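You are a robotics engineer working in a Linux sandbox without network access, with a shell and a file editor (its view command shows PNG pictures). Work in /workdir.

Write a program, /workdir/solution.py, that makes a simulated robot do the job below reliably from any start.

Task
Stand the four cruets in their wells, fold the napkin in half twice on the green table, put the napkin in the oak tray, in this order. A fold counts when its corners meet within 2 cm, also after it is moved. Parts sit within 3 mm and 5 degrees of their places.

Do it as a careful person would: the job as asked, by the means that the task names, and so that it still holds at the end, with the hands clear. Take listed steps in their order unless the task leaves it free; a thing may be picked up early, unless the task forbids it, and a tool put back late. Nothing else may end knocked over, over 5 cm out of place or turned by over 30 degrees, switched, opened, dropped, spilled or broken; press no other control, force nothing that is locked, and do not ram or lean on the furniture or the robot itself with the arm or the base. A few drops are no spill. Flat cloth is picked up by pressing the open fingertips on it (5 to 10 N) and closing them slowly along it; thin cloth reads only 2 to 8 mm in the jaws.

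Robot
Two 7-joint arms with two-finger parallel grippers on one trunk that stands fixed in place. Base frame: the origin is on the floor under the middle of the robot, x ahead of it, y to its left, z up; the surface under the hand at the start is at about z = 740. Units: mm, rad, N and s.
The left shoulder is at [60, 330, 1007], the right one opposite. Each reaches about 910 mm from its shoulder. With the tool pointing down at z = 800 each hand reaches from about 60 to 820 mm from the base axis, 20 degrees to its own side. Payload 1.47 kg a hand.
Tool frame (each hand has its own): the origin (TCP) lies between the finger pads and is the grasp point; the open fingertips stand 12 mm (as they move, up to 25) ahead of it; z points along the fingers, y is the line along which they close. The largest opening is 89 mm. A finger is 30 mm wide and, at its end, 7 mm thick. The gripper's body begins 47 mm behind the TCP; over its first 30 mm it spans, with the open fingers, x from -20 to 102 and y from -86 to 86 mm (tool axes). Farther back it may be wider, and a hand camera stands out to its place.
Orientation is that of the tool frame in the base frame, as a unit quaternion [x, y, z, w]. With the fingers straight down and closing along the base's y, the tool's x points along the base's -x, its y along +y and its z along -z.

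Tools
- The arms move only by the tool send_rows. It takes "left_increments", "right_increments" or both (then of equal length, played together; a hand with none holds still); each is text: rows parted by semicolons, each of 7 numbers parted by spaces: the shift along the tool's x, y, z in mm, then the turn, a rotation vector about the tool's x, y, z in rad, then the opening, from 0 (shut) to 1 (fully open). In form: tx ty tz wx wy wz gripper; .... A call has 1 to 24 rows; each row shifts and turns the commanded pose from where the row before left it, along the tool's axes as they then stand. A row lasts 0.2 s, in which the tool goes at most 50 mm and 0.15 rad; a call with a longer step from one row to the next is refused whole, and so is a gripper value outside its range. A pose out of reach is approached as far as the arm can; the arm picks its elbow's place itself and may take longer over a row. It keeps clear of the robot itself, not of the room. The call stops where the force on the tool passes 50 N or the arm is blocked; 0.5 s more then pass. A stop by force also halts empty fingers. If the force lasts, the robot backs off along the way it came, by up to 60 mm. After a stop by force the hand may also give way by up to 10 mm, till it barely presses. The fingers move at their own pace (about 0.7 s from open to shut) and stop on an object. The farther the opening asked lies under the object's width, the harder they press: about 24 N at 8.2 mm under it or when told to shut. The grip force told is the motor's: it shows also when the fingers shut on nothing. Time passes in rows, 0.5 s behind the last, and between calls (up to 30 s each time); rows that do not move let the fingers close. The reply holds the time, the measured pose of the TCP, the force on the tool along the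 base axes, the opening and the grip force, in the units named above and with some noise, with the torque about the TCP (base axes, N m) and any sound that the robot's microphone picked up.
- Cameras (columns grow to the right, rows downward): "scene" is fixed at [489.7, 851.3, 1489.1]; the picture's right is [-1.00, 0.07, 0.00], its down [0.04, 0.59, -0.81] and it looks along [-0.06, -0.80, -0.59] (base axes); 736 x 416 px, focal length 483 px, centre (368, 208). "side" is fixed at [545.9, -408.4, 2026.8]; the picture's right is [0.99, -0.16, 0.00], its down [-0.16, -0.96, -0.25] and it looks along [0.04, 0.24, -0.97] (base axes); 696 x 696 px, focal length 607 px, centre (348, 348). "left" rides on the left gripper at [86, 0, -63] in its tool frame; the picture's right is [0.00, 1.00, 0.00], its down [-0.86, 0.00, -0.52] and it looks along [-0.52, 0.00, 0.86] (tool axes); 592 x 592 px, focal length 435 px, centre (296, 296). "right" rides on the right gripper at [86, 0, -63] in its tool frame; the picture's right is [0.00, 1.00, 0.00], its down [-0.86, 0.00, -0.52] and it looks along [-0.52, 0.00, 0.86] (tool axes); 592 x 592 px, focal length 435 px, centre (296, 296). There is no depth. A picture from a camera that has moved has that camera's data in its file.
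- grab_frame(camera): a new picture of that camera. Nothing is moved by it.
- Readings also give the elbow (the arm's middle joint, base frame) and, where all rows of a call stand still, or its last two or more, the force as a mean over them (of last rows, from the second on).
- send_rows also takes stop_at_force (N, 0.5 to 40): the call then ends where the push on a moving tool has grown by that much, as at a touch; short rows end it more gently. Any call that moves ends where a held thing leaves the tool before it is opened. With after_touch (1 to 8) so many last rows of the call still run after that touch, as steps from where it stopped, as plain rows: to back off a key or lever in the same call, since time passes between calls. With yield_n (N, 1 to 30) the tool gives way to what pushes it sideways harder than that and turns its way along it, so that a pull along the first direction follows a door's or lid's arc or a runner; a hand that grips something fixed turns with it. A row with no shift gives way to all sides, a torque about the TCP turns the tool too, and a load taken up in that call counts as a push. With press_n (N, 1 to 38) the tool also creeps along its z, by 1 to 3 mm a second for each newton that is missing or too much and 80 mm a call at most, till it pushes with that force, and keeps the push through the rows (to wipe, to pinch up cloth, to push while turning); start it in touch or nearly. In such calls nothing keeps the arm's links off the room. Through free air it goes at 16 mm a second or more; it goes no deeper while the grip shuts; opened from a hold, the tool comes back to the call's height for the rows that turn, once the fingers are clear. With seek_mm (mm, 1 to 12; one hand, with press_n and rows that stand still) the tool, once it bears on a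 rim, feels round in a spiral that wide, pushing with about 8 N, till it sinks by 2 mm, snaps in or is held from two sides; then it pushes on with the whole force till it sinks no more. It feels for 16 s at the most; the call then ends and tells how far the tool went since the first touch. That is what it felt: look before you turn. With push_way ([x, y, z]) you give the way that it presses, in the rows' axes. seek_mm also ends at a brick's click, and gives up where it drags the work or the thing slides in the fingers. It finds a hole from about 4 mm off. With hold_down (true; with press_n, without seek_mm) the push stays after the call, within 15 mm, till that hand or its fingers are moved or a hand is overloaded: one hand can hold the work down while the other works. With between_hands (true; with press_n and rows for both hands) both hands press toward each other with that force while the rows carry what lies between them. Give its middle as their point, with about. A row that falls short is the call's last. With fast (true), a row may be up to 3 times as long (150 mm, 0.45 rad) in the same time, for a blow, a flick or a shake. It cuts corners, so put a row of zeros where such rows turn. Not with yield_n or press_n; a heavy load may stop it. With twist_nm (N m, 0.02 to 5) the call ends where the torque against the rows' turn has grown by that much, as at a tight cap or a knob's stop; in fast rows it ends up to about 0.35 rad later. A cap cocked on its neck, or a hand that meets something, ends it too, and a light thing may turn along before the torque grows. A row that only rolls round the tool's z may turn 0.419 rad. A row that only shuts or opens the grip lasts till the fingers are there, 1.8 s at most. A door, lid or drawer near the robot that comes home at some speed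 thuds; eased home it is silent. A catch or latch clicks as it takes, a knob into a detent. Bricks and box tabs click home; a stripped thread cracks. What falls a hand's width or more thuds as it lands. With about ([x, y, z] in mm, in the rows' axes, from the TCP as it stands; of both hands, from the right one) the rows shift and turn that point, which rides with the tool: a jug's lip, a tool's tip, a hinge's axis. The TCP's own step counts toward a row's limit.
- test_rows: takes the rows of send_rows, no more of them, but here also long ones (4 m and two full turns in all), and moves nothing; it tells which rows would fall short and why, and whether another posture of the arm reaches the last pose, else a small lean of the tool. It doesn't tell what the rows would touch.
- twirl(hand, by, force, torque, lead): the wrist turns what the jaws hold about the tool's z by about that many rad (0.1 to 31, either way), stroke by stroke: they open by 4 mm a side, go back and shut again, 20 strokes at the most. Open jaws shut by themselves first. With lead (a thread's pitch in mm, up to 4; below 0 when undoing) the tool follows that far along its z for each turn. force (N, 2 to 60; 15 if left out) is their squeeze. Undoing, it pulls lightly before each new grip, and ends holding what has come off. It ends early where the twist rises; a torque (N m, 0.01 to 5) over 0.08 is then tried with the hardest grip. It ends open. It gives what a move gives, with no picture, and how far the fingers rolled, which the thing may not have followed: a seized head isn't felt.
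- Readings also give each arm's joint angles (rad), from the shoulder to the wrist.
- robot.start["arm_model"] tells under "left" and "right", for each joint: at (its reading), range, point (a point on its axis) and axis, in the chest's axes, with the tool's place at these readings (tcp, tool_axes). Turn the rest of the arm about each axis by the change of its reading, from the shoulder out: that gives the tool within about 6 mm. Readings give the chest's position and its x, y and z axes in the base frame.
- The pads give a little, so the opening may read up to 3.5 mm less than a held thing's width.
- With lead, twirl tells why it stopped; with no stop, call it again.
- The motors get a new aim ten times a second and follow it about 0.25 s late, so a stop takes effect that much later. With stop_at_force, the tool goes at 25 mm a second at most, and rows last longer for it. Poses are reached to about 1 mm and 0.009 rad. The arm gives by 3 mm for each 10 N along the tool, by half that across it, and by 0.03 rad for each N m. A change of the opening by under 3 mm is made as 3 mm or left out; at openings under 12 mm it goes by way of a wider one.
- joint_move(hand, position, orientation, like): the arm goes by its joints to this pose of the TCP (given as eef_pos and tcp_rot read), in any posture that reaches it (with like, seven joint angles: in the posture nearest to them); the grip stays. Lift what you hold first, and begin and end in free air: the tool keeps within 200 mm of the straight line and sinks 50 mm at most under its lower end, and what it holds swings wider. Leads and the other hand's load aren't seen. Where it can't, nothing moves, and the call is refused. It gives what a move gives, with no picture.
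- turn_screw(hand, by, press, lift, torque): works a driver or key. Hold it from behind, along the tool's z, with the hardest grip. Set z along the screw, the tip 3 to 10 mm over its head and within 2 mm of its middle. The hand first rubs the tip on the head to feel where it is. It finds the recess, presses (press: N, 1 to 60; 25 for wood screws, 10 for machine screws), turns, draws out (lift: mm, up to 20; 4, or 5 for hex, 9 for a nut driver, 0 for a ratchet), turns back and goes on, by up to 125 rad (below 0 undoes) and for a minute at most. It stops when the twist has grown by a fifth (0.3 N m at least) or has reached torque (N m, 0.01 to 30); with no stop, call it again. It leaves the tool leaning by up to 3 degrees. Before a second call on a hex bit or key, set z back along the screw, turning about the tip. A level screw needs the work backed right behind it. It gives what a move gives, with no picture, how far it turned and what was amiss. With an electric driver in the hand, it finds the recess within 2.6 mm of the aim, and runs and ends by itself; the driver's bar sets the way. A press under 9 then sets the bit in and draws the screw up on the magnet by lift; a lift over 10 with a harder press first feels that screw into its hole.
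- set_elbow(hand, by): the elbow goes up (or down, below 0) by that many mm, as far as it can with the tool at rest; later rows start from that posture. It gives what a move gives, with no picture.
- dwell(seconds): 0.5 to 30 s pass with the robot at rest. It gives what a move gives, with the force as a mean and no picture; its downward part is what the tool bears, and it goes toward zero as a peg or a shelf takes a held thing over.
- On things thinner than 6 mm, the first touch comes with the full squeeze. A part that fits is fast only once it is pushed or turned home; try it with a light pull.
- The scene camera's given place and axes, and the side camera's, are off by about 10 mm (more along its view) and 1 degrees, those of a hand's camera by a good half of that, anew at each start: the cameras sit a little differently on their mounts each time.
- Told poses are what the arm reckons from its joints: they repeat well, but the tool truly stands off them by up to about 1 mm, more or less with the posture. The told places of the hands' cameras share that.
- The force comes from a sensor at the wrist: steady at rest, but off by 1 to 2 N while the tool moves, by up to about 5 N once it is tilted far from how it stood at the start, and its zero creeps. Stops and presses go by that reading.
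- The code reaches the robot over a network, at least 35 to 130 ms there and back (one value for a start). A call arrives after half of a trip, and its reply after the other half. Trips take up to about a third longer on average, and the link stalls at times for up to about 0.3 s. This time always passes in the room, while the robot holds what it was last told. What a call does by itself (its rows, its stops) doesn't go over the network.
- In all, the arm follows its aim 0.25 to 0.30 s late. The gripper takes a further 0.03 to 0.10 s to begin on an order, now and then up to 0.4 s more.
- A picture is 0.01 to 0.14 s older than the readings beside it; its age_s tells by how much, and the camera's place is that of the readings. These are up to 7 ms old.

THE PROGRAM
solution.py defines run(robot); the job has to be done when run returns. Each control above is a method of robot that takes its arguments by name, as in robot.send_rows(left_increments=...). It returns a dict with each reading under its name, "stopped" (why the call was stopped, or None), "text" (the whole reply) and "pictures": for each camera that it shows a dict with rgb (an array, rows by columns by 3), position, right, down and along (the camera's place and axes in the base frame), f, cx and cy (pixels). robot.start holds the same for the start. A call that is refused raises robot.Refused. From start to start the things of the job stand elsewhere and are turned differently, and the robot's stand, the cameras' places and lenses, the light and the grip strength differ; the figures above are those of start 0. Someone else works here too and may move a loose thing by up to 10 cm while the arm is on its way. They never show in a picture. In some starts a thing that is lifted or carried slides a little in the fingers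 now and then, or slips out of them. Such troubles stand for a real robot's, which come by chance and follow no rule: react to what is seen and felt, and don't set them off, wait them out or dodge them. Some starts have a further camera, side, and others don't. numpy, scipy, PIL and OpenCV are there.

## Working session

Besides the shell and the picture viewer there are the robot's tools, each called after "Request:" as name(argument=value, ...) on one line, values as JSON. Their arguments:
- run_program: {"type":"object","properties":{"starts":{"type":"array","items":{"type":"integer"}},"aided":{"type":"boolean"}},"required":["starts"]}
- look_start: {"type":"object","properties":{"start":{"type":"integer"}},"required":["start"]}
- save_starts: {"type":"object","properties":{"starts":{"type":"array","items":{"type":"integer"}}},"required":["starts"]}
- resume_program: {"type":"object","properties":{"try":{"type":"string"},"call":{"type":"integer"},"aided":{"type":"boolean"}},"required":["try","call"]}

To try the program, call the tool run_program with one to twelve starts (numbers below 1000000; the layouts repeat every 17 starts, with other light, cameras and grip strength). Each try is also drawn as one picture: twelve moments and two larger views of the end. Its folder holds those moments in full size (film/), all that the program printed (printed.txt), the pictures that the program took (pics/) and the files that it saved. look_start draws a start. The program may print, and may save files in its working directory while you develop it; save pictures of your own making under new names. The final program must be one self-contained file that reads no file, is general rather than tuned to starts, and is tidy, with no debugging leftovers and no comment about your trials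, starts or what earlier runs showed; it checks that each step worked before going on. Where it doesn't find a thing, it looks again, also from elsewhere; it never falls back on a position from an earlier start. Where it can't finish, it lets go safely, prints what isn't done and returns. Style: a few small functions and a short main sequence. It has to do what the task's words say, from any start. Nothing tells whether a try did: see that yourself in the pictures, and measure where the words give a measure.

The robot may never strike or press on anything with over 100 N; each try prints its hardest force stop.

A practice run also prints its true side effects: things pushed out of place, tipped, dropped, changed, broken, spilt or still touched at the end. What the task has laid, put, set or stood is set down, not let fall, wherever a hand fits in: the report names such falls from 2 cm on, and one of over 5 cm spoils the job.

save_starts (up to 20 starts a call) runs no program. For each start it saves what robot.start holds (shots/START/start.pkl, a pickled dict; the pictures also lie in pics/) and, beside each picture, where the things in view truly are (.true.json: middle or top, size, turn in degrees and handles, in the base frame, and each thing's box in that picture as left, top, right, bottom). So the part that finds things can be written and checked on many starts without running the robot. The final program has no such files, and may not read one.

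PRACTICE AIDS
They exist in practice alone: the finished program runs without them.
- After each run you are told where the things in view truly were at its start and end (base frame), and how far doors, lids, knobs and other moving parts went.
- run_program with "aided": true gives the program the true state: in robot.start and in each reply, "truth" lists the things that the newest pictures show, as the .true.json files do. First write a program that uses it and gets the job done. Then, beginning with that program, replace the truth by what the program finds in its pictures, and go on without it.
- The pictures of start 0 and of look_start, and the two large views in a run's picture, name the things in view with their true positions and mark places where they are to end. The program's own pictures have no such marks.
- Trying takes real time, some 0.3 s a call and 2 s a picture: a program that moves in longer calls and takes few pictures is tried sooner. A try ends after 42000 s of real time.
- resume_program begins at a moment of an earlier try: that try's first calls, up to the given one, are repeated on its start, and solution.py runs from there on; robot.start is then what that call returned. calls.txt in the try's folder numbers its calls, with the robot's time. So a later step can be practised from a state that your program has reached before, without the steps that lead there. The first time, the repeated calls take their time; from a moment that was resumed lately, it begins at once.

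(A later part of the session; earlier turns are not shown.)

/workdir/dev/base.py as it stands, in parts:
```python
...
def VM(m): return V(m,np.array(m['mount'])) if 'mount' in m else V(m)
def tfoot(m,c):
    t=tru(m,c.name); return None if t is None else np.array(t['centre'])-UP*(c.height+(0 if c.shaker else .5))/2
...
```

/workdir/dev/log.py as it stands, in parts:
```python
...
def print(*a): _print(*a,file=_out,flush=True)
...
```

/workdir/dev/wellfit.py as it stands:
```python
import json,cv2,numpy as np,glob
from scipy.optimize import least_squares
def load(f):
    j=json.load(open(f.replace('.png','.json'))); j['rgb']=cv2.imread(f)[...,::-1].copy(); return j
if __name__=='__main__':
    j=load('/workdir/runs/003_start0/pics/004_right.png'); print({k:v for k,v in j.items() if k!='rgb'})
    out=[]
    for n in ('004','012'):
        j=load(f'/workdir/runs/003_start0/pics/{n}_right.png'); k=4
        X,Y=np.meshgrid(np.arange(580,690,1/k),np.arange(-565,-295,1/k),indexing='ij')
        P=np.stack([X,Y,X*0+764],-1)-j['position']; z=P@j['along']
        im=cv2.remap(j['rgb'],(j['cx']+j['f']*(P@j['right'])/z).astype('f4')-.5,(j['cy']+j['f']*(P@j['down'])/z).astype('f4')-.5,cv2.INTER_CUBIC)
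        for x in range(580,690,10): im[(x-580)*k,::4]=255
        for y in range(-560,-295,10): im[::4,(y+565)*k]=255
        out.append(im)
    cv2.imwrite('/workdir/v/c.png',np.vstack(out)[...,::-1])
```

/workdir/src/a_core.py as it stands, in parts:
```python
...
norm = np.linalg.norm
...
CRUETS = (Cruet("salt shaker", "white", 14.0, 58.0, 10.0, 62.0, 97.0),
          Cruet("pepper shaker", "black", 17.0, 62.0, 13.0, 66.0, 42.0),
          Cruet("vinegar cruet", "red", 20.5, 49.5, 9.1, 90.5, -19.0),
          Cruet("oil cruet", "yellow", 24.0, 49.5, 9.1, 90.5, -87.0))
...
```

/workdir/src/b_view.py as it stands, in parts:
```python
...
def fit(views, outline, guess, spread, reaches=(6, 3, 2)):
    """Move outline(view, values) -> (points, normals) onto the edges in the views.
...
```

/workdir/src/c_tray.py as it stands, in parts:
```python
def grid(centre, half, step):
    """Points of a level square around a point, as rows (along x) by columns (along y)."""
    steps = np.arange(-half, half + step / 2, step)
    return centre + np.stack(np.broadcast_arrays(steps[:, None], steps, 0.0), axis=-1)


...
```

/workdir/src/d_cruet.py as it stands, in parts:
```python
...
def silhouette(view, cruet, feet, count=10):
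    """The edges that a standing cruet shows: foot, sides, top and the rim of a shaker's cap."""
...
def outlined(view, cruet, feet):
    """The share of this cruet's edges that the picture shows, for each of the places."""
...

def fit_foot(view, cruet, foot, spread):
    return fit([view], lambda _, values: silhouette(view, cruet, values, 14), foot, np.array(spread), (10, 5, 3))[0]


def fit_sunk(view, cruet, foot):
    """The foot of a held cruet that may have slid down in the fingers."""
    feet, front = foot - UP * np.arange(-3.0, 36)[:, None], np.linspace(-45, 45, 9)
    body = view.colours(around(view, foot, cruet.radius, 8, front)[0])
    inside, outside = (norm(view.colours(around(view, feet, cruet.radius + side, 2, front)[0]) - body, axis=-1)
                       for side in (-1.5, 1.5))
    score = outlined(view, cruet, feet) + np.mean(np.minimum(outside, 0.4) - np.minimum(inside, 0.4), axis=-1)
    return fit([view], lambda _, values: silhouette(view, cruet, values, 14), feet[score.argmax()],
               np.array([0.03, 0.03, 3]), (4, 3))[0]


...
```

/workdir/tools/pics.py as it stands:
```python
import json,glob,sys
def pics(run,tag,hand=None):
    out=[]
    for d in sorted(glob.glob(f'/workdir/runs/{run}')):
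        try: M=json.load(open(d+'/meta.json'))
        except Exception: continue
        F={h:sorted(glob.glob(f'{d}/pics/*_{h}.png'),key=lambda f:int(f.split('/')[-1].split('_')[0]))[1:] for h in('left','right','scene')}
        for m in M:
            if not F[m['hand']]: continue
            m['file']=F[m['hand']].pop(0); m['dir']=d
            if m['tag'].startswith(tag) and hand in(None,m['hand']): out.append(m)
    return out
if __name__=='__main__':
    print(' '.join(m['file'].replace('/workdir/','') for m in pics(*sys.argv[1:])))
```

View /workdir/runs/014_start2029/film.png

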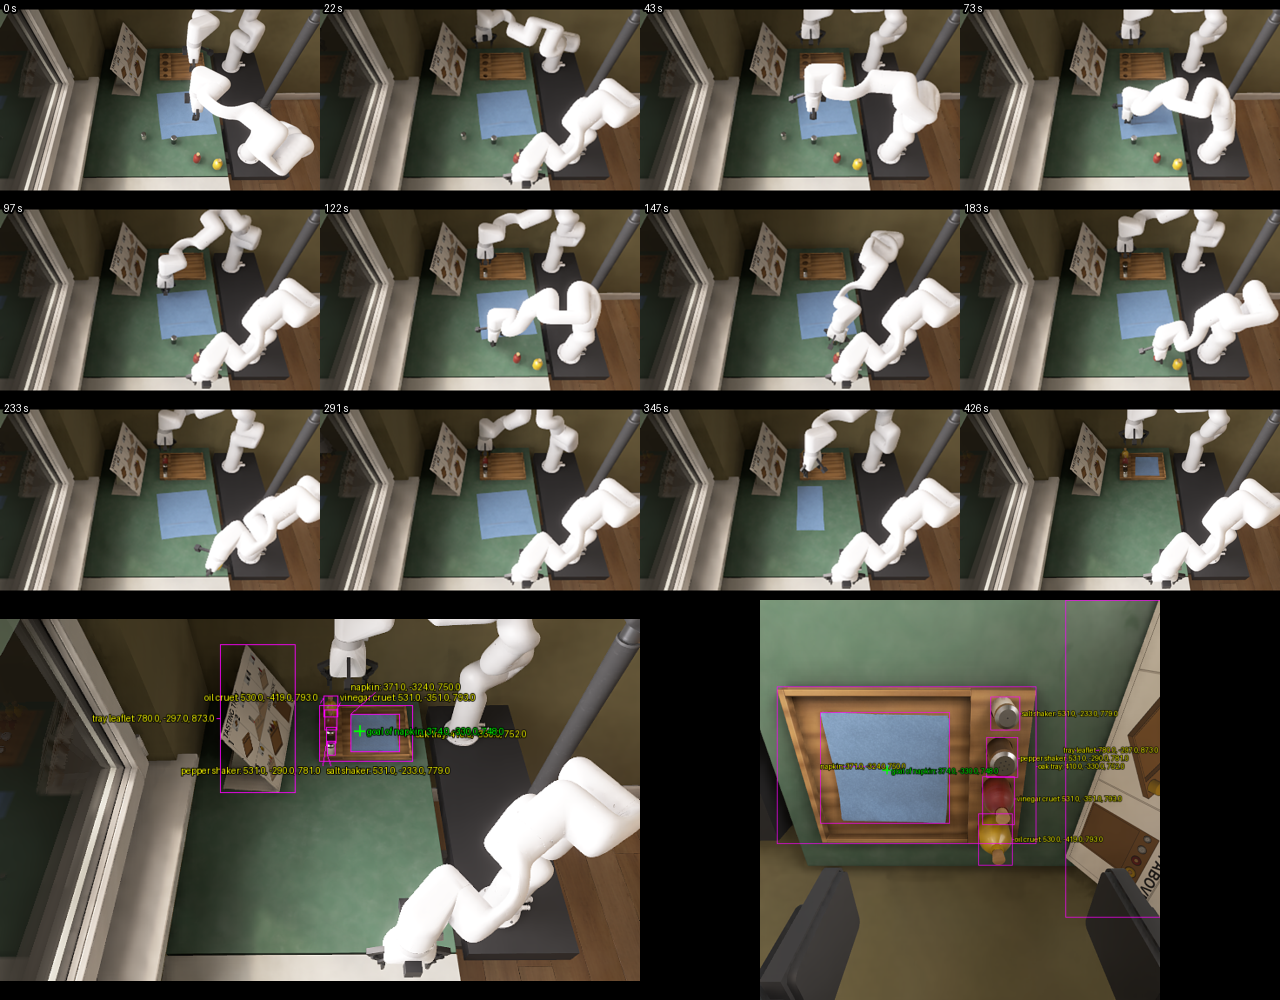

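```bash
cd /workdir; python3 - <<'E'
p='src/d_cruet.py'; s=open(p).read()
a=s.index('def fit_foot'); b=s.index('def fit_sunk')
s=s[:a]+'''def fit_foot(view, cruet, foot):
    """The foot of a cruet between the fingers, by its edges alone. None if it is not there."""
    feet = grid(foot, 12, 1.5).reshape(-1, 3)
    score = outlined(view, cruet, feet)
    if score.max() < 0.4:
        return None
    return fit([view], lambda _, values: silhouette(view, cruet, values, 14), feet[score.argmax()],
               np.array([3, 3, 0.01]), (8, 5, 3))[0]


'''+s[b:]
open(p,'w').write(s)
E
cat > dev/t_take.py <<'E'
exec(open('/workdir/dev/base.py').read())
import warnings; warnings.simplefilter('ignore')
R={}
for d in sorted(glob.glob('/workdir/runs/01[34]_*'))+sorted(glob.glob('/workdir/runs/019_*'))+sorted(glob.glob('/workdir/runs/02*')):
  run=d.split('/')[-1]
  if not os.path.exists(d+'/meta.json'): continue
  for m in pics(run,''):
    if 'take:' not in m['tag']: continue
    c=[c for c in CRUETS if 'take:'+c.name[:3] in m['tag']][0]; f=tfoot(m,c)
    if f is None: continue
    f[2]=740 if f[2]<744 else f[2]; v=VM(m); g=f+np.r_[np.random.uniform(-5,5,2),0]
    sc=outlined(v,c,grid(g,12,1.5).reshape(-1,3)).max(); r=fit_foot(v,c,g); off=outlined(v,c,grid(g+bot_dir if False else g+[40,0,0],12,1.5).reshape(-1,3)).max()
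    e=99 if r is None else norm((r-f)[:2]); R.setdefault((c.name[:3],m['gap']<2*c.radius+3),[]).append((sc,e,off))
    if e>3 or sc<0.5: print(run,m['call'],m['hand'],c.name,m['gap'],'%.2f'%sc,e)
for k,v in sorted(R.items()): v=np.array(v); print(k,len(v),'score min %.2f med %.2f'%(v[:,0].min(),np.median(v[:,0])),'err med %.1f max %.1f'%(np.median(v[:,1]),v[:,1].max()),'off max %.2f'%v[:,2].max())
E
python3 dev/t_take.py
```

```text
013_start2008 65 left salt shaker 54.8 0.00 99
013_start2008 67 left salt shaker 54.8 0.00 99
013_start2008 74 left salt shaker 54.8 0.00 99
013_start2008 76 left salt shaker 54.3 0.00 99
013_start2008 79 left salt shaker 55.2 0.00 99
013_start2008 83 left salt shaker 55.2 0.00 99
013_start2009 87 left vinegar cruet 40.4 0.61 4.827963848883554
013_start2009 167 right vinegar cruet 67.6 0.62 11.303823671138153
013_start2009 170 right vinegar cruet 67.6 0.62 17.599965334765685
013_start2009 174 right vinegar cruet 67.6 0.64 17.674947165996418
013_start2009 178 right vinegar cruet 67.6 0.63 12.410430408829052
013_start2009 182 right vinegar cruet 67.6 0.57 9.482136290427762
013_start2009 185 right vinegar cruet 68.8 0.54 7.768687379678076
013_start2009 188 right vinegar cruet 43.2 0.53 13.914802009809197
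013_start2011 31 left salt shaker 27.6 0.85 3.3483869498132184
013_start2011 64 left pepper shaker 60.5 0.77 3.3805878358003016
013_start2011 67 left pepper shaker 33.6 0.78 3.6230222771400666
013_start2012 52 left salt shaker 54.7 0.83 3.5843371353440254
013_start2012 54 left salt shaker 54.7 0.82 3.585339488254026
013_start2013 83 left pepper shaker 59.6 0.00 99
013_start2013 85 left pepper shaker 59.6 0.00 99
013_start2013 90 left pepper shaker 59.6 0.00 99
013_start2013 92 left pepper shaker 59.6 0.00 99
013_start2013 97 left pepper shaker 59.6 0.00 99
013_start2013 99 left pepper shaker 59.6 0.00 99
013_start2013 104 left pepper shaker 59.6 0.00 99
013_start2013 106 left pepper shaker 59.6 0.00 99
013_start2013 111 left pepper shaker 59.6 0.00 99
013_start2013 113 left pepper shaker 59.6 0.00 99
013_start2013 118 left pepper shaker 59.6 0.00 99
013_start2013 120 left pepper shaker 59.6 0.00 99
013_start2013 125 left pepper shaker 59.6 0.00 99
013_start2013 127 left pepper shaker 59.6 0.00 99
013_start2013 132 left pepper shaker 59.6 0.00 99
013_start2013 134 left pepper shaker 59.6 0.00 99
013_start2013 139 left pepper shaker 59.6 0.00 99
013_start2013 141 left pepper shaker 59.6 0.00 99
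013_start2015 103 left vinegar cruet 40.4 0.65 3.7782130762046733
013_start2015 133 left oil cruet 74.0 0.80 3.0584472961486937
013_start2015 185 right vinegar cruet 66.8 0.59 8.312439427480768
013_start2015 189 right vinegar cruet 66.8 0.57 6.307304614403718
013_start2015 192 right vinegar cruet 66.8 0.54 3.9354758821850866
013_start2015 195 right vinegar cruet 44.4 0.57 16.679212984038536
013_start2016 87 left oil cruet 74.0 0.77 13.252248272403676
013_start2016 127 right vinegar cruet 66.8 0.71 15.55743724793259
013_start2016 137 right vinegar cruet 40.4 0.57 10.53878340110557
013_start2016 164 right vinegar cruet 66.8 0.64 12.410958138589832
013_start2016 168 right vinegar cruet 66.8 0.50 10.759744130701561
013_start2016 171 right vinegar cruet 66.8 0.51 11.315212416761174
013_start2016 178 right vinegar cruet 67.2 0.57 9.53569738944866
013_start2016 181 right vinegar cruet 67.2 0.58 7.603233751008741
013_start2016 184 right vinegar cruet 40.4 0.65 6.673151989302451
014_start2024 114 left vinegar cruet 40.8 0.65 3.3033282869559253
014_start2025 207 right oil cruet 47.6 0.62 3.4865886748506445
014_start2026 72 left pepper shaker 34.0 0.47 9.207666253220193
014_start2027 89 left pepper shaker 59.5 0.24 99
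('oil', False) 31 score min 0.64 med 0.67 err med 1.1 max 13.3 off max 0.43
('oil', True) 20 score min 0.62 med 0.67 err med 1.0 max 3.5 off max 0.39
('pep', False) 54 score min 0.00 med 0.75 err med 1.5 max 99.0 off max 0.57
('pep', True) 25 score min 0.47 med 0.78 err med 1.2 max 9.2 off max 0.52
('sal', False) 72 score min 0.00 med 0.78 err med 1.0 max 99.0 off max 0.49
('sal', True) 28 score min 0.55 med 0.75 err med 1.2 max 3.3 off max 0.54
('vin', False) 48 score min 0.50 med 0.64 err med 1.3 max 17.7 off max 0.57
('vin', True) 25 score min 0.53 med 0.64 err med 1.0 max 13.9 off max 0.52
```

```bash
cd /workdir; wc -l src/*.py; cat src/a_core.py src/b_view.py
```

```text
  204 src/a_core.py
   75 src/b_view.py
  116 src/c_tray.py
  107 src/d_cruet.py
   27 src/e_cloth.py
  263 src/f_cruet_steps.py
  208 src/g_cloth_steps.py
 1000 total
"""Stand four cruets in their wells, fold the napkin in half twice and lay it in the tray."""
from dataclasses import dataclass, field, replace

import cv2
import numpy as np
from scipy.optimize import least_squares
from scipy.spatial.transform import Rotation as Rot

LEFT, RIGHT = "left", "right"
SIDE = {LEFT: 1, RIGHT: -1}
OTHER = {LEFT: RIGHT, RIGHT: LEFT}
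SHOULDER = {LEFT: np.array([60.0, 330.0]), RIGHT: np.array([60.0, -330.0])}
REACH = 685.0           # from the shoulder, with the fingers pointing down
OPEN = 88.9
TABLE = 740.0
ALOFT = TABLE + 175     # at this height a hand and its load clear all that stands on the table
PARK = {LEFT: ((380, 560, 1020), 90, 0), RIGHT: ((500, -230, 1080), -90, 90)}      # place, yaw, tuck
UP = np.array([0.0, 0.0, 1.0])
norm = np.linalg.norm

TRAY_SIZE = 320.0, 240.0
RIM, FLOOR = TABLE + 24, TABLE + 8      # top of the tray; floor of its wells and of its compartment
WELLS_AHEAD = 120.0                     # of the tray's middle
COMPARTMENT_AHEAD = -36.0
NAPKIN = 340.0


@dataclass(frozen=True)
class Cruet:
    name: str
    colour: str
    radius: float
    shoulder: float     # height up to which it has that radius
    top: float          # radius of its cap or cork
    height: float
    well: float         # place of its well in the row

    @property
    def shaker(self):
        return self.name.endswith("shaker")


CRUETS = (Cruet("salt shaker", "white", 14.0, 58.0, 10.0, 62.0, 97.0),
          Cruet("pepper shaker", "black", 17.0, 62.0, 13.0, 66.0, 42.0),
          Cruet("vinegar cruet", "red", 20.5, 49.5, 9.1, 90.5, -19.0),
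          Cruet("oil cruet", "yellow", 24.0, 49.5, 9.1, 90.5, -87.0))


@dataclass
class Scene:
    """What has been seen of the things of the job."""
    tray: np.ndarray = None                     # x, y, yaw
    feet: dict = field(default_factory=dict)    # of the cruets that wait their turn
    decoys: list = field(default_factory=list)  # places where a cruet was looked for in vain
    table: object = None                        # a view of the table between the arms
    napkin: np.ndarray = None                   # corners of its outline


class Failed(Exception):
    """A step could not be finished."""


# ---------------------------------------------------------------- geometry (mm, degrees)

def unit(heading):
    return np.array([np.cos(np.radians(heading)), np.sin(np.radians(heading)), 0.0])


def heading_of(vector):
    return np.degrees(np.arctan2(vector[1], vector[0]))


def wrap(angle):
    return (angle + 180) % 360 - 180


def at(point, z):
    return np.array([point[0], point[1], z], float)


def down(yaw, lean=0.0, toward=0.0):
    """Fingers down, the camera on the side opposite to yaw, the tips leaning toward a heading."""
    tilt = Rot.from_rotvec(unit(toward - 90) * np.radians(lean))
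    return tilt * Rot.from_euler("z", yaw, degrees=True) * Rot.from_quat([0, 1, 0, 0])


def tip(gap):
    """How far the fingertips stand ahead of the TCP at an opening."""
    return np.sqrt(55 ** 2 - (gap / 2 - 9) ** 2) - 30


# ---------------------------------------------------------------- motion

class Bot:
    """The robot with its newest readings; moves are given as poses in the base frame."""

    def __init__(self, robot):
        self.robot = robot
        self.now = dict(robot.start)
        self.asked = {hand: min(OPEN, self.gap(hand)) for hand in SIDE}
        self.mount = {hand: np.zeros(6) for hand in SIDE}

    def pos(self, hand):
        return np.array(self.now[hand + "_eef_pos"], float)

    def rot(self, hand):
        return Rot.from_quat(self.now[hand + "_tcp_rot"])

    def gap(self, hand):
        return self.now[hand + "_finger_gap"]

    def call(self, tool, **args):
        reply = getattr(self.robot, tool)(**args)
        self.now.update(reply)
        return reply.get("stopped")

    def look(self, hand):
        self.call("grab_frame", camera=hand)
        return View(self.now["pictures"][hand], self.mount[hand])

    def play(self, paths, **options):
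        """Run {hand: [(position, rotation, opening), ...]}; gives why it was stopped, or None."""
        last = {hand: (self.pos(hand), self.rot(hand)) for hand in paths}
        for first in range(0, len(next(iter(paths.values()))), 24):
            args = {}
            for hand, path in paths.items():
                rows = []
                for pos, rot, gap in path[first:first + 24]:
                    back = last[hand][1].inv()
                    row = [*back.apply(pos - last[hand][0]), *(back * rot).as_rotvec(), gap / OPEN]
                    rows.append(" ".join(f"{value:.4f}" for value in row))
                    last[hand], self.asked[hand] = (pos, rot), gap
                args[hand + "_increments"] = ";".join(rows)
            stopped = self.call("send_rows", **args, **options)
            if stopped:
                return stopped
        return None

    def line(self, goals, step=35.0, **options):
        """Go straight to {hand: (position, rotation, opening)}; None leaves a part as it is."""
        legs, rows = {}, 1
        for hand, (pos, rot, gap) in goals.items():
            shift = np.zeros(3) if pos is None else pos - self.pos(hand)
            turn = np.zeros(3) if rot is None else (rot * self.rot(hand).inv()).as_rotvec()
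            legs[hand] = shift, turn, self.asked[hand] if gap is None else gap
            rows = max(rows, int(np.ceil(max(norm(shift) / step, norm(turn) / 0.13))))
        return self.play({hand: [(self.pos(hand) + shift * t, Rot.from_rotvec(turn * t) * self.rot(hand), gap)
                                 for t in np.arange(1, rows + 1) / rows]
                          for hand, (shift, turn, gap) in legs.items()}, **options)

    def go(self, hand, pos=None, rot=None, gap=None, **options):
        return self.line({hand: (pos, rot, gap)}, **options)

    def grip(self, hands, gaps, **options):
        return self.play({hand: [(self.pos(hand), self.rot(hand), gap) for gap in gaps] for hand in hands}, **options)

    def arm(self, hand, joints):
        """The TCP, the tool's axes and the elbow at these joint angles."""
        model = self.robot.start["arm_model"][hand]
        turn, shift, points = np.eye(3), np.array(self.robot.start["chest position"], float), []
        for point, axis, angle in zip(model["point"], model["axis"], np.subtract(joints, model["at"])):
            points.append(turn @ point + shift)
            turn = turn @ cv2.Rodrigues(np.multiply(axis, angle / norm(axis)))[0]
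            shift = points[-1] - turn @ point
        return turn @ model["tcp"] + shift, turn @ np.transpose(model["tool_axes"]), points[3]

    def posture(self, hand, pos, rot, tuck):
        """Joint angles for a pose, with the elbow tucked in by that much toward the other arm."""
        bearing = heading_of(pos[:2] - SHOULDER[hand])
        inward = unit(bearing - 90 * SIDE[hand])[:2]
        roll = wrap(SIDE[hand] * (heading_of(rot.apply([1, 0, 0])) - bearing))
        usual = np.array([np.radians(-SIDE[hand] * bearing) + tuck / 150, 0.5, -tuck / 150, 1.8, 0, 1, np.radians(roll)])

        def misfit(joints):
            tcp, axes, elbow = self.arm(hand, joints)
            return np.r_[tcp - pos, 300 * cv2.Rodrigues(rot.as_matrix() @ axes.T)[0].ravel(),
                         0.05 * ((elbow[:2] - SHOULDER[hand]) @ inward - tuck), joints - usual]
        lowest = np.where((np.arange(7) == 1) & (tuck != 0), 0.05, -np.inf)
        joints = least_squares(misfit, usual, bounds=(lowest, np.inf), max_nfev=40).x
        return np.radians(wrap(np.degrees(joints)))

    def swing(self, hand, pos, rot, tuck=0.0):
        """Go by the joints, above all that stands on the table; in short legs, which keep near the straight line."""
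        if self.pos(hand)[2] < ALOFT - 15:
            self.go(hand, at(self.pos(hand), ALOFT))
        way = self.pos(hand), np.array(pos, float)
        postures = np.array(self.now[hand + "_joint angles"]), self.posture(hand, way[1], rot, tuck)
        count = int(np.abs(postures[1] - postures[0])[:6].max() / 0.5) + 2
        for leg, (point, like) in enumerate(zip(np.linspace(*way, count)[1:], np.linspace(*postures, count)[1:]), 2):
            turned = rot if leg == count else down(heading_of(-self.arm(hand, like)[1][:, 0]))
            if self.call("joint_move", hand=hand, position=point.tolist(), orientation=turned.as_quat().tolist(),
                         like=like.tolist()):
                raise Failed(f"the {hand} arm met something on its way")

    def park(self, hand):
        """Get this hand out of the other one's way."""
        pos, yaw, tuck = PARK[hand]
        if SIDE[hand] * (self.pos(hand)[1] - pos[1]) < -10 or self.pos(hand)[2] < ALOFT - 15:
            self.swing(hand, pos, down(yaw), tuck)

    def look_from(self, hand, pos, yaw, tuck=0.0):
        self.park(OTHER[hand])
        self.swing(hand, pos, down(yaw), tuck)
        return self.look(hand)


# ---------------------------------------------------------------- seeing

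class View:
    """A picture of a hand's camera. mount corrects the camera's told place (mm) and axes (mrad)."""

    def __init__(self, picture, mount):
        self.picture, self.mount = picture, mount
        self.told = np.array([picture["right"], picture["down"], picture["along"]], float)
        self.centre = np.array([picture["cx"], picture["cy"]]) - 0.5
        self.image = np.log(cv2.GaussianBlur(np.asarray(picture["rgb"], np.float32), (0, 0), 0.9) + 10)

    @property
    def eye(self):
        return self.picture["position"] + self.mount[:3] @ self.told

    @property
    def axes(self):
        return cv2.Rodrigues(self.mount[3:] / 1000)[0] @ self.told

    def pixels(self, points):
        seen = (points - self.eye) @ self.axes.T
        return self.centre + self.picture["f"] * seen[..., :2] / np.maximum(seen[..., 2:], 1)

    def cast(self, pixels, z):
        """Where the rays through these pixels meet the height z."""
        rays = (pixels - self.centre) / self.picture["f"] @ self.axes[:2] + self.axes[2]
        return self.eye + rays * ((z - self.eye[2]) / rays[..., 2])[..., None]

    def grain(self, points):
        """The size of a pixel at these points."""
        return norm(points - self.eye, axis=-1, keepdims=True) / self.picture["f"]

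    def colours(self, points):
        """Log of red, green and blue at these points; nan outside of the picture."""
        pixels = self.pixels(points).astype(np.float32).reshape(-1, 2)
        padded = np.resize(pixels, (len(pixels) // 1000 + 1, 1000, 2))
        found = cv2.remap(self.image, padded, None, cv2.INTER_LINEAR, borderValue=(np.nan,) * 3)
        return found.reshape(-1, 3)[:len(pixels)].reshape(points.shape)

    def contrast(self, points, normals, width):
        """How much the colour changes across an outline, between width before and behind it."""
        change = self.colours(points + normals * width) - self.colours(points - normals * width)
        return np.nan_to_num(norm(change, axis=-1))

    def edges(self, points, normals, reach):
        """The pixel and the strength of the clearest edge within reach pixels of each point."""
        steps = np.arange(-reach, reach + 0.1, 0.25)[:, None, None]
        normals = normals * self.grain(points)
        strength = self.contrast(points + normals * steps, normals, 1.0)
        best = np.argmax(strength * (1 - 0.3 * (steps[..., 0] / reach) ** 2), axis=0)
        inside = (best > 0) & (best < len(steps) - 1)
        return self.pixels(points + normals * steps[best, 0]), strength[best, np.arange(len(best))] * inside


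def fit(views, outline, guess, spread, reaches=(6, 3, 2)):
    """Move outline(view, values) -> (points, normals) onto the edges in the views.

    spread tells how far each value may be off. Gives the values and the share of the outline that was seen."""
    values = np.array(guess, float)
    for reach in reaches:
        found = [view.edges(*outline(view, values), reach) for view in views]

        def misses(trial):
            parts = []
            for view, (pixels, _) in zip(views, found):
                points, normals = outline(view, trial)
                parts.append(np.sum((view.cast(pixels, points[:, 2]) - points) * normals / view.grain(points), axis=1))
            return np.concatenate(parts)
        strength = np.concatenate([strength for _, strength in found])
        weight = np.clip(strength / 0.2, 0, 1)
        values = least_squares(lambda trial: np.r_[weight * np.arcsinh(misses(trial) * 2), (trial - guess) / spread],
                               values, loss="cauchy", max_nfev=12).x
    return values, np.mean((np.abs(misses(values)) < 1.2) & (strength > 0.05))
```

```bash
cd /workdir; cat src/c_tray.py src/d_cruet.py
```

```text
def grid(centre, half, step):
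    """Points of a level square around a point, as rows (along x) by columns (along y)."""
    steps = np.arange(-half, half + step / 2, step)
    return centre + np.stack(np.broadcast_arrays(steps[:, None], steps, 0.0), axis=-1)


def circle(count):
    return np.array([unit(angle) for angle in np.arange(count) * 360 / count])


def on_tray(tray, ahead, left, z):
    """A point given from the middle of the tray (x, y, yaw), whose wells lie ahead."""
    return at(tray, z) + unit(tray[2]) * ahead + unit(tray[2] + 90) * left


def well_of(tray, cruet):
    return on_tray(tray, WELLS_AHEAD, cruet.well, RIM)


def ground_at(tray, point):
    """The height of what a thing at this point stands on."""
    offset = at(point, 0) - at(tray, 0)
    inside = all(abs(offset @ unit(tray[2] + 90 * side)) < TRAY_SIZE[side] / 2 for side in (0, 1))
    return FLOOR if inside else TABLE


def rims(tray, cruets=CRUETS, count=48):
    ring = circle(count)
    return (np.concatenate([well_of(tray, cruet) + ring * (cruet.radius + 1) for cruet in cruets]),
            np.tile(ring, (len(cruets), 1)))


def darkest_inside(view, points, normals, half, step):
    """The shift that puts an outline around something darker, and how well it does."""
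    shifts = grid(np.zeros(3), half, step).reshape(-1, 1, 3)
    inside, outside = (view.colours(points + shifts + normals * side * 2).mean(axis=-1) for side in (-1, 1))
    score = np.nan_to_num(np.clip(outside - inside, -0.25, 0.25)).mean(axis=1)
    return shifts[score.argmax(), 0], score.max()


def spot_rectangle(view, feature, size, z, yaws):
    """The rectangle in which feature(colours) stands out most from its border: how much, and (x, y, yaw)."""
    points, patch = grid(at(view.cast(view.centre, z), z), 450, 5.0), grid(np.zeros(3), 280, 5.0)
    values, best = np.nan_to_num(feature(view.colours(points))), (-np.inf,)
    for yaw in yaws:
        out = np.maximum(abs(patch @ unit(yaw)) - size[0] / 2, abs(patch @ unit(yaw + 90)) - size[1] / 2)
        inner, border = out < 0, (out > 5) & (out < 35)
        score = cv2.filter2D(values, -1, inner / inner.sum() - border / border.sum(), borderType=cv2.BORDER_CONSTANT)
        best = max(best, (score.max(), *points.reshape(-1, 3)[score.argmax()][:2], yaw))
    return best[0], np.array(best[1:])


def tray_outline(view, tray):
    """The tray's edges against the table: the foot of the sides that face the camera, the top of the others."""
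    parts = []
    for side in range(4):
        out, along = unit(tray[2] + 90 * side), unit(tray[2] + 90 * side + 90)
        middle = at(tray, RIM) + out * TRAY_SIZE[side % 2] / 2
        middle[2] = TABLE if (view.eye - middle) @ out > 0 else RIM
        points = middle + np.outer(np.linspace(-0.45, 0.45, 30) * TRAY_SIZE[1 - side % 2], along)
        parts.append((points, np.tile(out, (30, 1))))
    return np.concatenate(parts, axis=1)


def spot_tray(view, yaw=None):
    """The tray as (x, y, yaw), or None. Its empty wells tell which way it lies, unless a former yaw does."""
    def wood(colours):
        return np.clip((colours[..., 0] - colours[..., 1]) / 0.25 - 0.4, -1, 1)
    score, tray = spot_rectangle(view, wood, TRAY_SIZE, RIM, np.arange(-90, 90, 3) + (yaw or 0))
    if score < 0.8:
        return None
    tray = fit([view], tray_outline, tray, np.array([8, 8, 3]), (12, 6, 3))[0]
    if yaw is not None:
        return tray
    guesses = tray, tray + [0, 0, 180]
    matches = [darkest_inside(view, *rims(guess, count=16), 24, 2) for guess in guesses]
    choice = np.argmax([score for _, score in matches])
    return guesses[choice] + matches[choice][0] if matches[choice][1] > 0.06 else None


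def calibrate(views, sightings, outline, guess):
    """Fit the values of an outline and the camera's place on its hand together; None if they do not fit.

    sightings are (view, point as that view shows it, function of the values that gives the point)."""
    mount, count = views[0].mount, len(guess)
    start, spread = np.r_[guess, mount], np.r_[np.full(count, 15), 6, 6, 9, 8, 8, 8]
    pixels = [view.pixels(point) for view, point, _ in sightings]

    def misses(values):
        mount[:] = values[count:]
        parts = [view.cast(pixel, point[2]) - where(values) for (view, point, where), pixel in zip(sightings, pixels)]
        return np.r_[np.ravel(parts) / 2, (values - start) / spread]

    def mounted(view, values):
        mount[:] = values[count:]
        return outline(view, values)
    values, share = fit(views, mounted, least_squares(misses, start, loss="soft_l1").x, spread, (10, 6, 3, 2))
    mount[:] = (values if share > 0.65 else start)[count:]
    return values[:count] if share > 0.65 else None


def fit_tray(views, tray):
    """The tray's exact place from several views of its empty wells; this also calibrates the camera."""
    sightings = [(view, well_of(tray, cruet) + darkest_inside(view, *rims(tray, [cruet]), 28, 1)[0],
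                  lambda values, cruet=cruet: well_of(values, cruet))
                 for view in views if view.eye[2] > RIM + 180 for cruet in CRUETS]
    return calibrate(views, sightings, lambda _, values: rims(values), tray)


def fit_well(view, tray, cruet):
    """The tray, shifted so that this cruet's well lies where the view shows it. None if it is not near."""
    shift, darkness = darkest_inside(view, *rims(tray, [cruet]), 16, 1)
    tray, share = fit([view], lambda _, values: rims(values, [cruet], 90), tray + shift, np.array([3, 3, 0.001]))
    return tray if darkness > 0.08 and share > 0.6 else None


def around(view, feet, radius, height, angle):
    """Points on upright cylinders that stand at feet, by the angle from the camera's side; and their normals."""
    toward = view.eye - feet
    angle = np.arctan2(toward[..., 1:2], toward[..., :1]) + np.radians(angle)
    normals = np.stack([np.cos(angle), np.sin(angle), 0 * angle], axis=-1)
    return feet[..., None, :] + normals * np.reshape(radius, (-1, 1)) + UP * np.reshape(height, (-1, 1)), normals


def silhouette(view, cruet, feet, count=10):
    """The edges that a standing cruet shows: foot, sides, top and the rim of a shaker's cap."""
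    front, whole = np.linspace(-70, 70, count), np.arange(2 * count) * 180 / count
    graze = np.degrees(np.arccos(min(0.9, cruet.radius / np.median(norm((view.eye - feet)[..., :2], axis=-1)))))
    parts = [(cruet.radius, 2.0, front), (cruet.top, cruet.height, whole)]
    parts += [(cruet.radius, np.linspace(8, cruet.shoulder, count), angle) for angle in (-graze, graze)]
    if cruet.shaker:
        parts += [(cruet.radius, cruet.shoulder, whole * 0.75 - 128), (cruet.radius, cruet.shoulder - 8, front)]
    else:
        parts += [(cruet.radius, cruet.shoulder, side * np.linspace(95, 120, count // 3)) for side in (-1, 1)]
    return around(view, feet, *np.concatenate([np.broadcast_arrays(*part) for part in parts], axis=1))


def outlined(view, cruet, feet):
    """The share of this cruet's edges that the picture shows, for each of the places."""
    points, normals = silhouette(view, cruet, feet, 6)
    width, tangents = 1.6 * np.maximum(1, view.grain(points)), np.gradient(points, axis=-2)
    across = view.contrast(points, normals, width)
    along = view.contrast(points, tangents / norm(tangents, axis=-1, keepdims=True), width)
    in_view = np.maximum(np.sum(across > 0, axis=-1), 0.8 * across.shape[-1])
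    return np.tanh(np.maximum(across - along, 0) / 0.15).sum(axis=-1) / in_view


def coloured(view, cruet, feet):
    """How well the colours fit this cruet at each of the places, from 0 to 1. Backlit, white looks grey."""
    def colours(radius, height, angle):
        return view.colours(around(view, feet, radius, height, angle)[0])
    body = np.median(colours(cruet.radius, np.repeat([10, 22, 34], 3), np.tile([-40, 0, 40], 3)), axis=-2)
    light = np.mean(body - np.median(colours(cruet.radius + 12, 0, np.linspace(-100, 100, 9)), axis=-2), axis=-1)
    glint = colours(cruet.radius - 2, cruet.height - 2, np.linspace(-90, 90, 13)).mean(axis=-1).max(axis=-1)
    red, yellow = body[:, 0] - body[:, 1], body[:, 1] - body[:, 2]
    shaker = [0.45 - red, 0.45 - yellow, glint - np.median(view.image) + 0.3]
    margins = {"white": [light + 0.6, *shaker], "black": [-light, *shaker],
               "red": [red - 0.02, 0.5 - yellow], "yellow": [yellow - 0.25, 0.45 - red]}[cruet.colour]
    return np.nan_to_num(np.clip(np.min(margins, axis=0) / 0.2, 0, 1))


def likeness(view, cruet, feet):
    """How much the picture looks like this cruet standing at each of the places, from 0 to 1."""
    score = np.zeros(len(feet))
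    likely = view.contrast(*around(view, feet, cruet.top + 1, cruet.height, np.arange(8) * 45), 5).mean(axis=-1) > 0.1
    if likely.any():
        score[likely] = outlined(view, cruet, feet[likely]) * coloured(view, cruet, feet[likely])
    return score


def spot_cruet(views, cruet, feet):
    """The foot of a cruet that stands at or near one of these places. None if it is not seen."""
    score = np.mean([likeness(view, cruet, feet) for view in views], axis=0)
    if not len(feet) or score.max() < 0.56 - 0.06 * len(views):
        return None
    return fit(views, lambda view, foot: silhouette(view, cruet, foot), feet[score.argmax()], np.array([4, 4, 0.01]))[0]


def fit_cruets(views, places):
    """Calibrate a camera on the cruets that all of its views show; tells whether that worked."""
    found = {cruet: [spot_cruet([view], cruet, places) for view in views] for cruet in CRUETS}
    found = [(cruet, feet) for cruet, feet in found.items()
             if all(foot is not None for foot in feet) and np.ptp(feet, axis=0).max() < 50]
    if len(found) < 2:
        return False
    sightings = [(view, foot, lambda values, i=i: at(values[2 * i:], TABLE))
                 for i, (_, feet) in enumerate(found) for view, foot in zip(views, feet)]

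    def outline(view, values):
        parts = [silhouette(view, cruet, at(values[2 * i:], TABLE)) for i, (cruet, _) in enumerate(found)]
        return np.concatenate(parts, axis=1)
    return calibrate(views, sightings, outline, np.ravel([np.mean(feet, axis=0)[:2] for _, feet in found])) is not None


def fit_foot(view, cruet, foot):
    """The foot of a cruet between the fingers, by its edges alone. None if it is not there."""
    feet = grid(foot, 12, 1.5).reshape(-1, 3)
    score = outlined(view, cruet, feet)
    if score.max() < 0.4:
        return None
    return fit([view], lambda _, values: silhouette(view, cruet, values, 14), feet[score.argmax()],
               np.array([3, 3, 0.01]), (8, 5, 3))[0]


def fit_sunk(view, cruet, foot):
    """The foot of a held cruet that may have slid down in the fingers."""
    feet, front = foot - UP * np.arange(-3.0, 36)[:, None], np.linspace(-45, 45, 9)
    body = view.colours(around(view, foot, cruet.radius, 8, front)[0])
    inside, outside = (norm(view.colours(around(view, feet, cruet.radius + side, 2, front)[0]) - body, axis=-1)
                       for side in (-1.5, 1.5))
    score = outlined(view, cruet, feet) + np.mean(np.minimum(outside, 0.4) - np.minimum(inside, 0.4), axis=-1)
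    return fit([view], lambda _, values: silhouette(view, cruet, values, 14), feet[score.argmax()],
               np.array([0.03, 0.03, 3]), (4, 3))[0]


def stands_in(view, cruet, well, tolerance):
    """Whether what shows above the well is this cruet, upright and sunk to the floor."""
    sunk = RIM - FLOOR - 2
    feet = grid(at(well, FLOOR + sunk), 14, 1.0).reshape(-1, 3)
    score = outlined(view, replace(cruet, shoulder=cruet.shoulder - sunk, height=cruet.height - sunk), feet)
    return score.max() > 0.45 and norm((feet[score.argmax()] - well)[:2]) < tolerance
```

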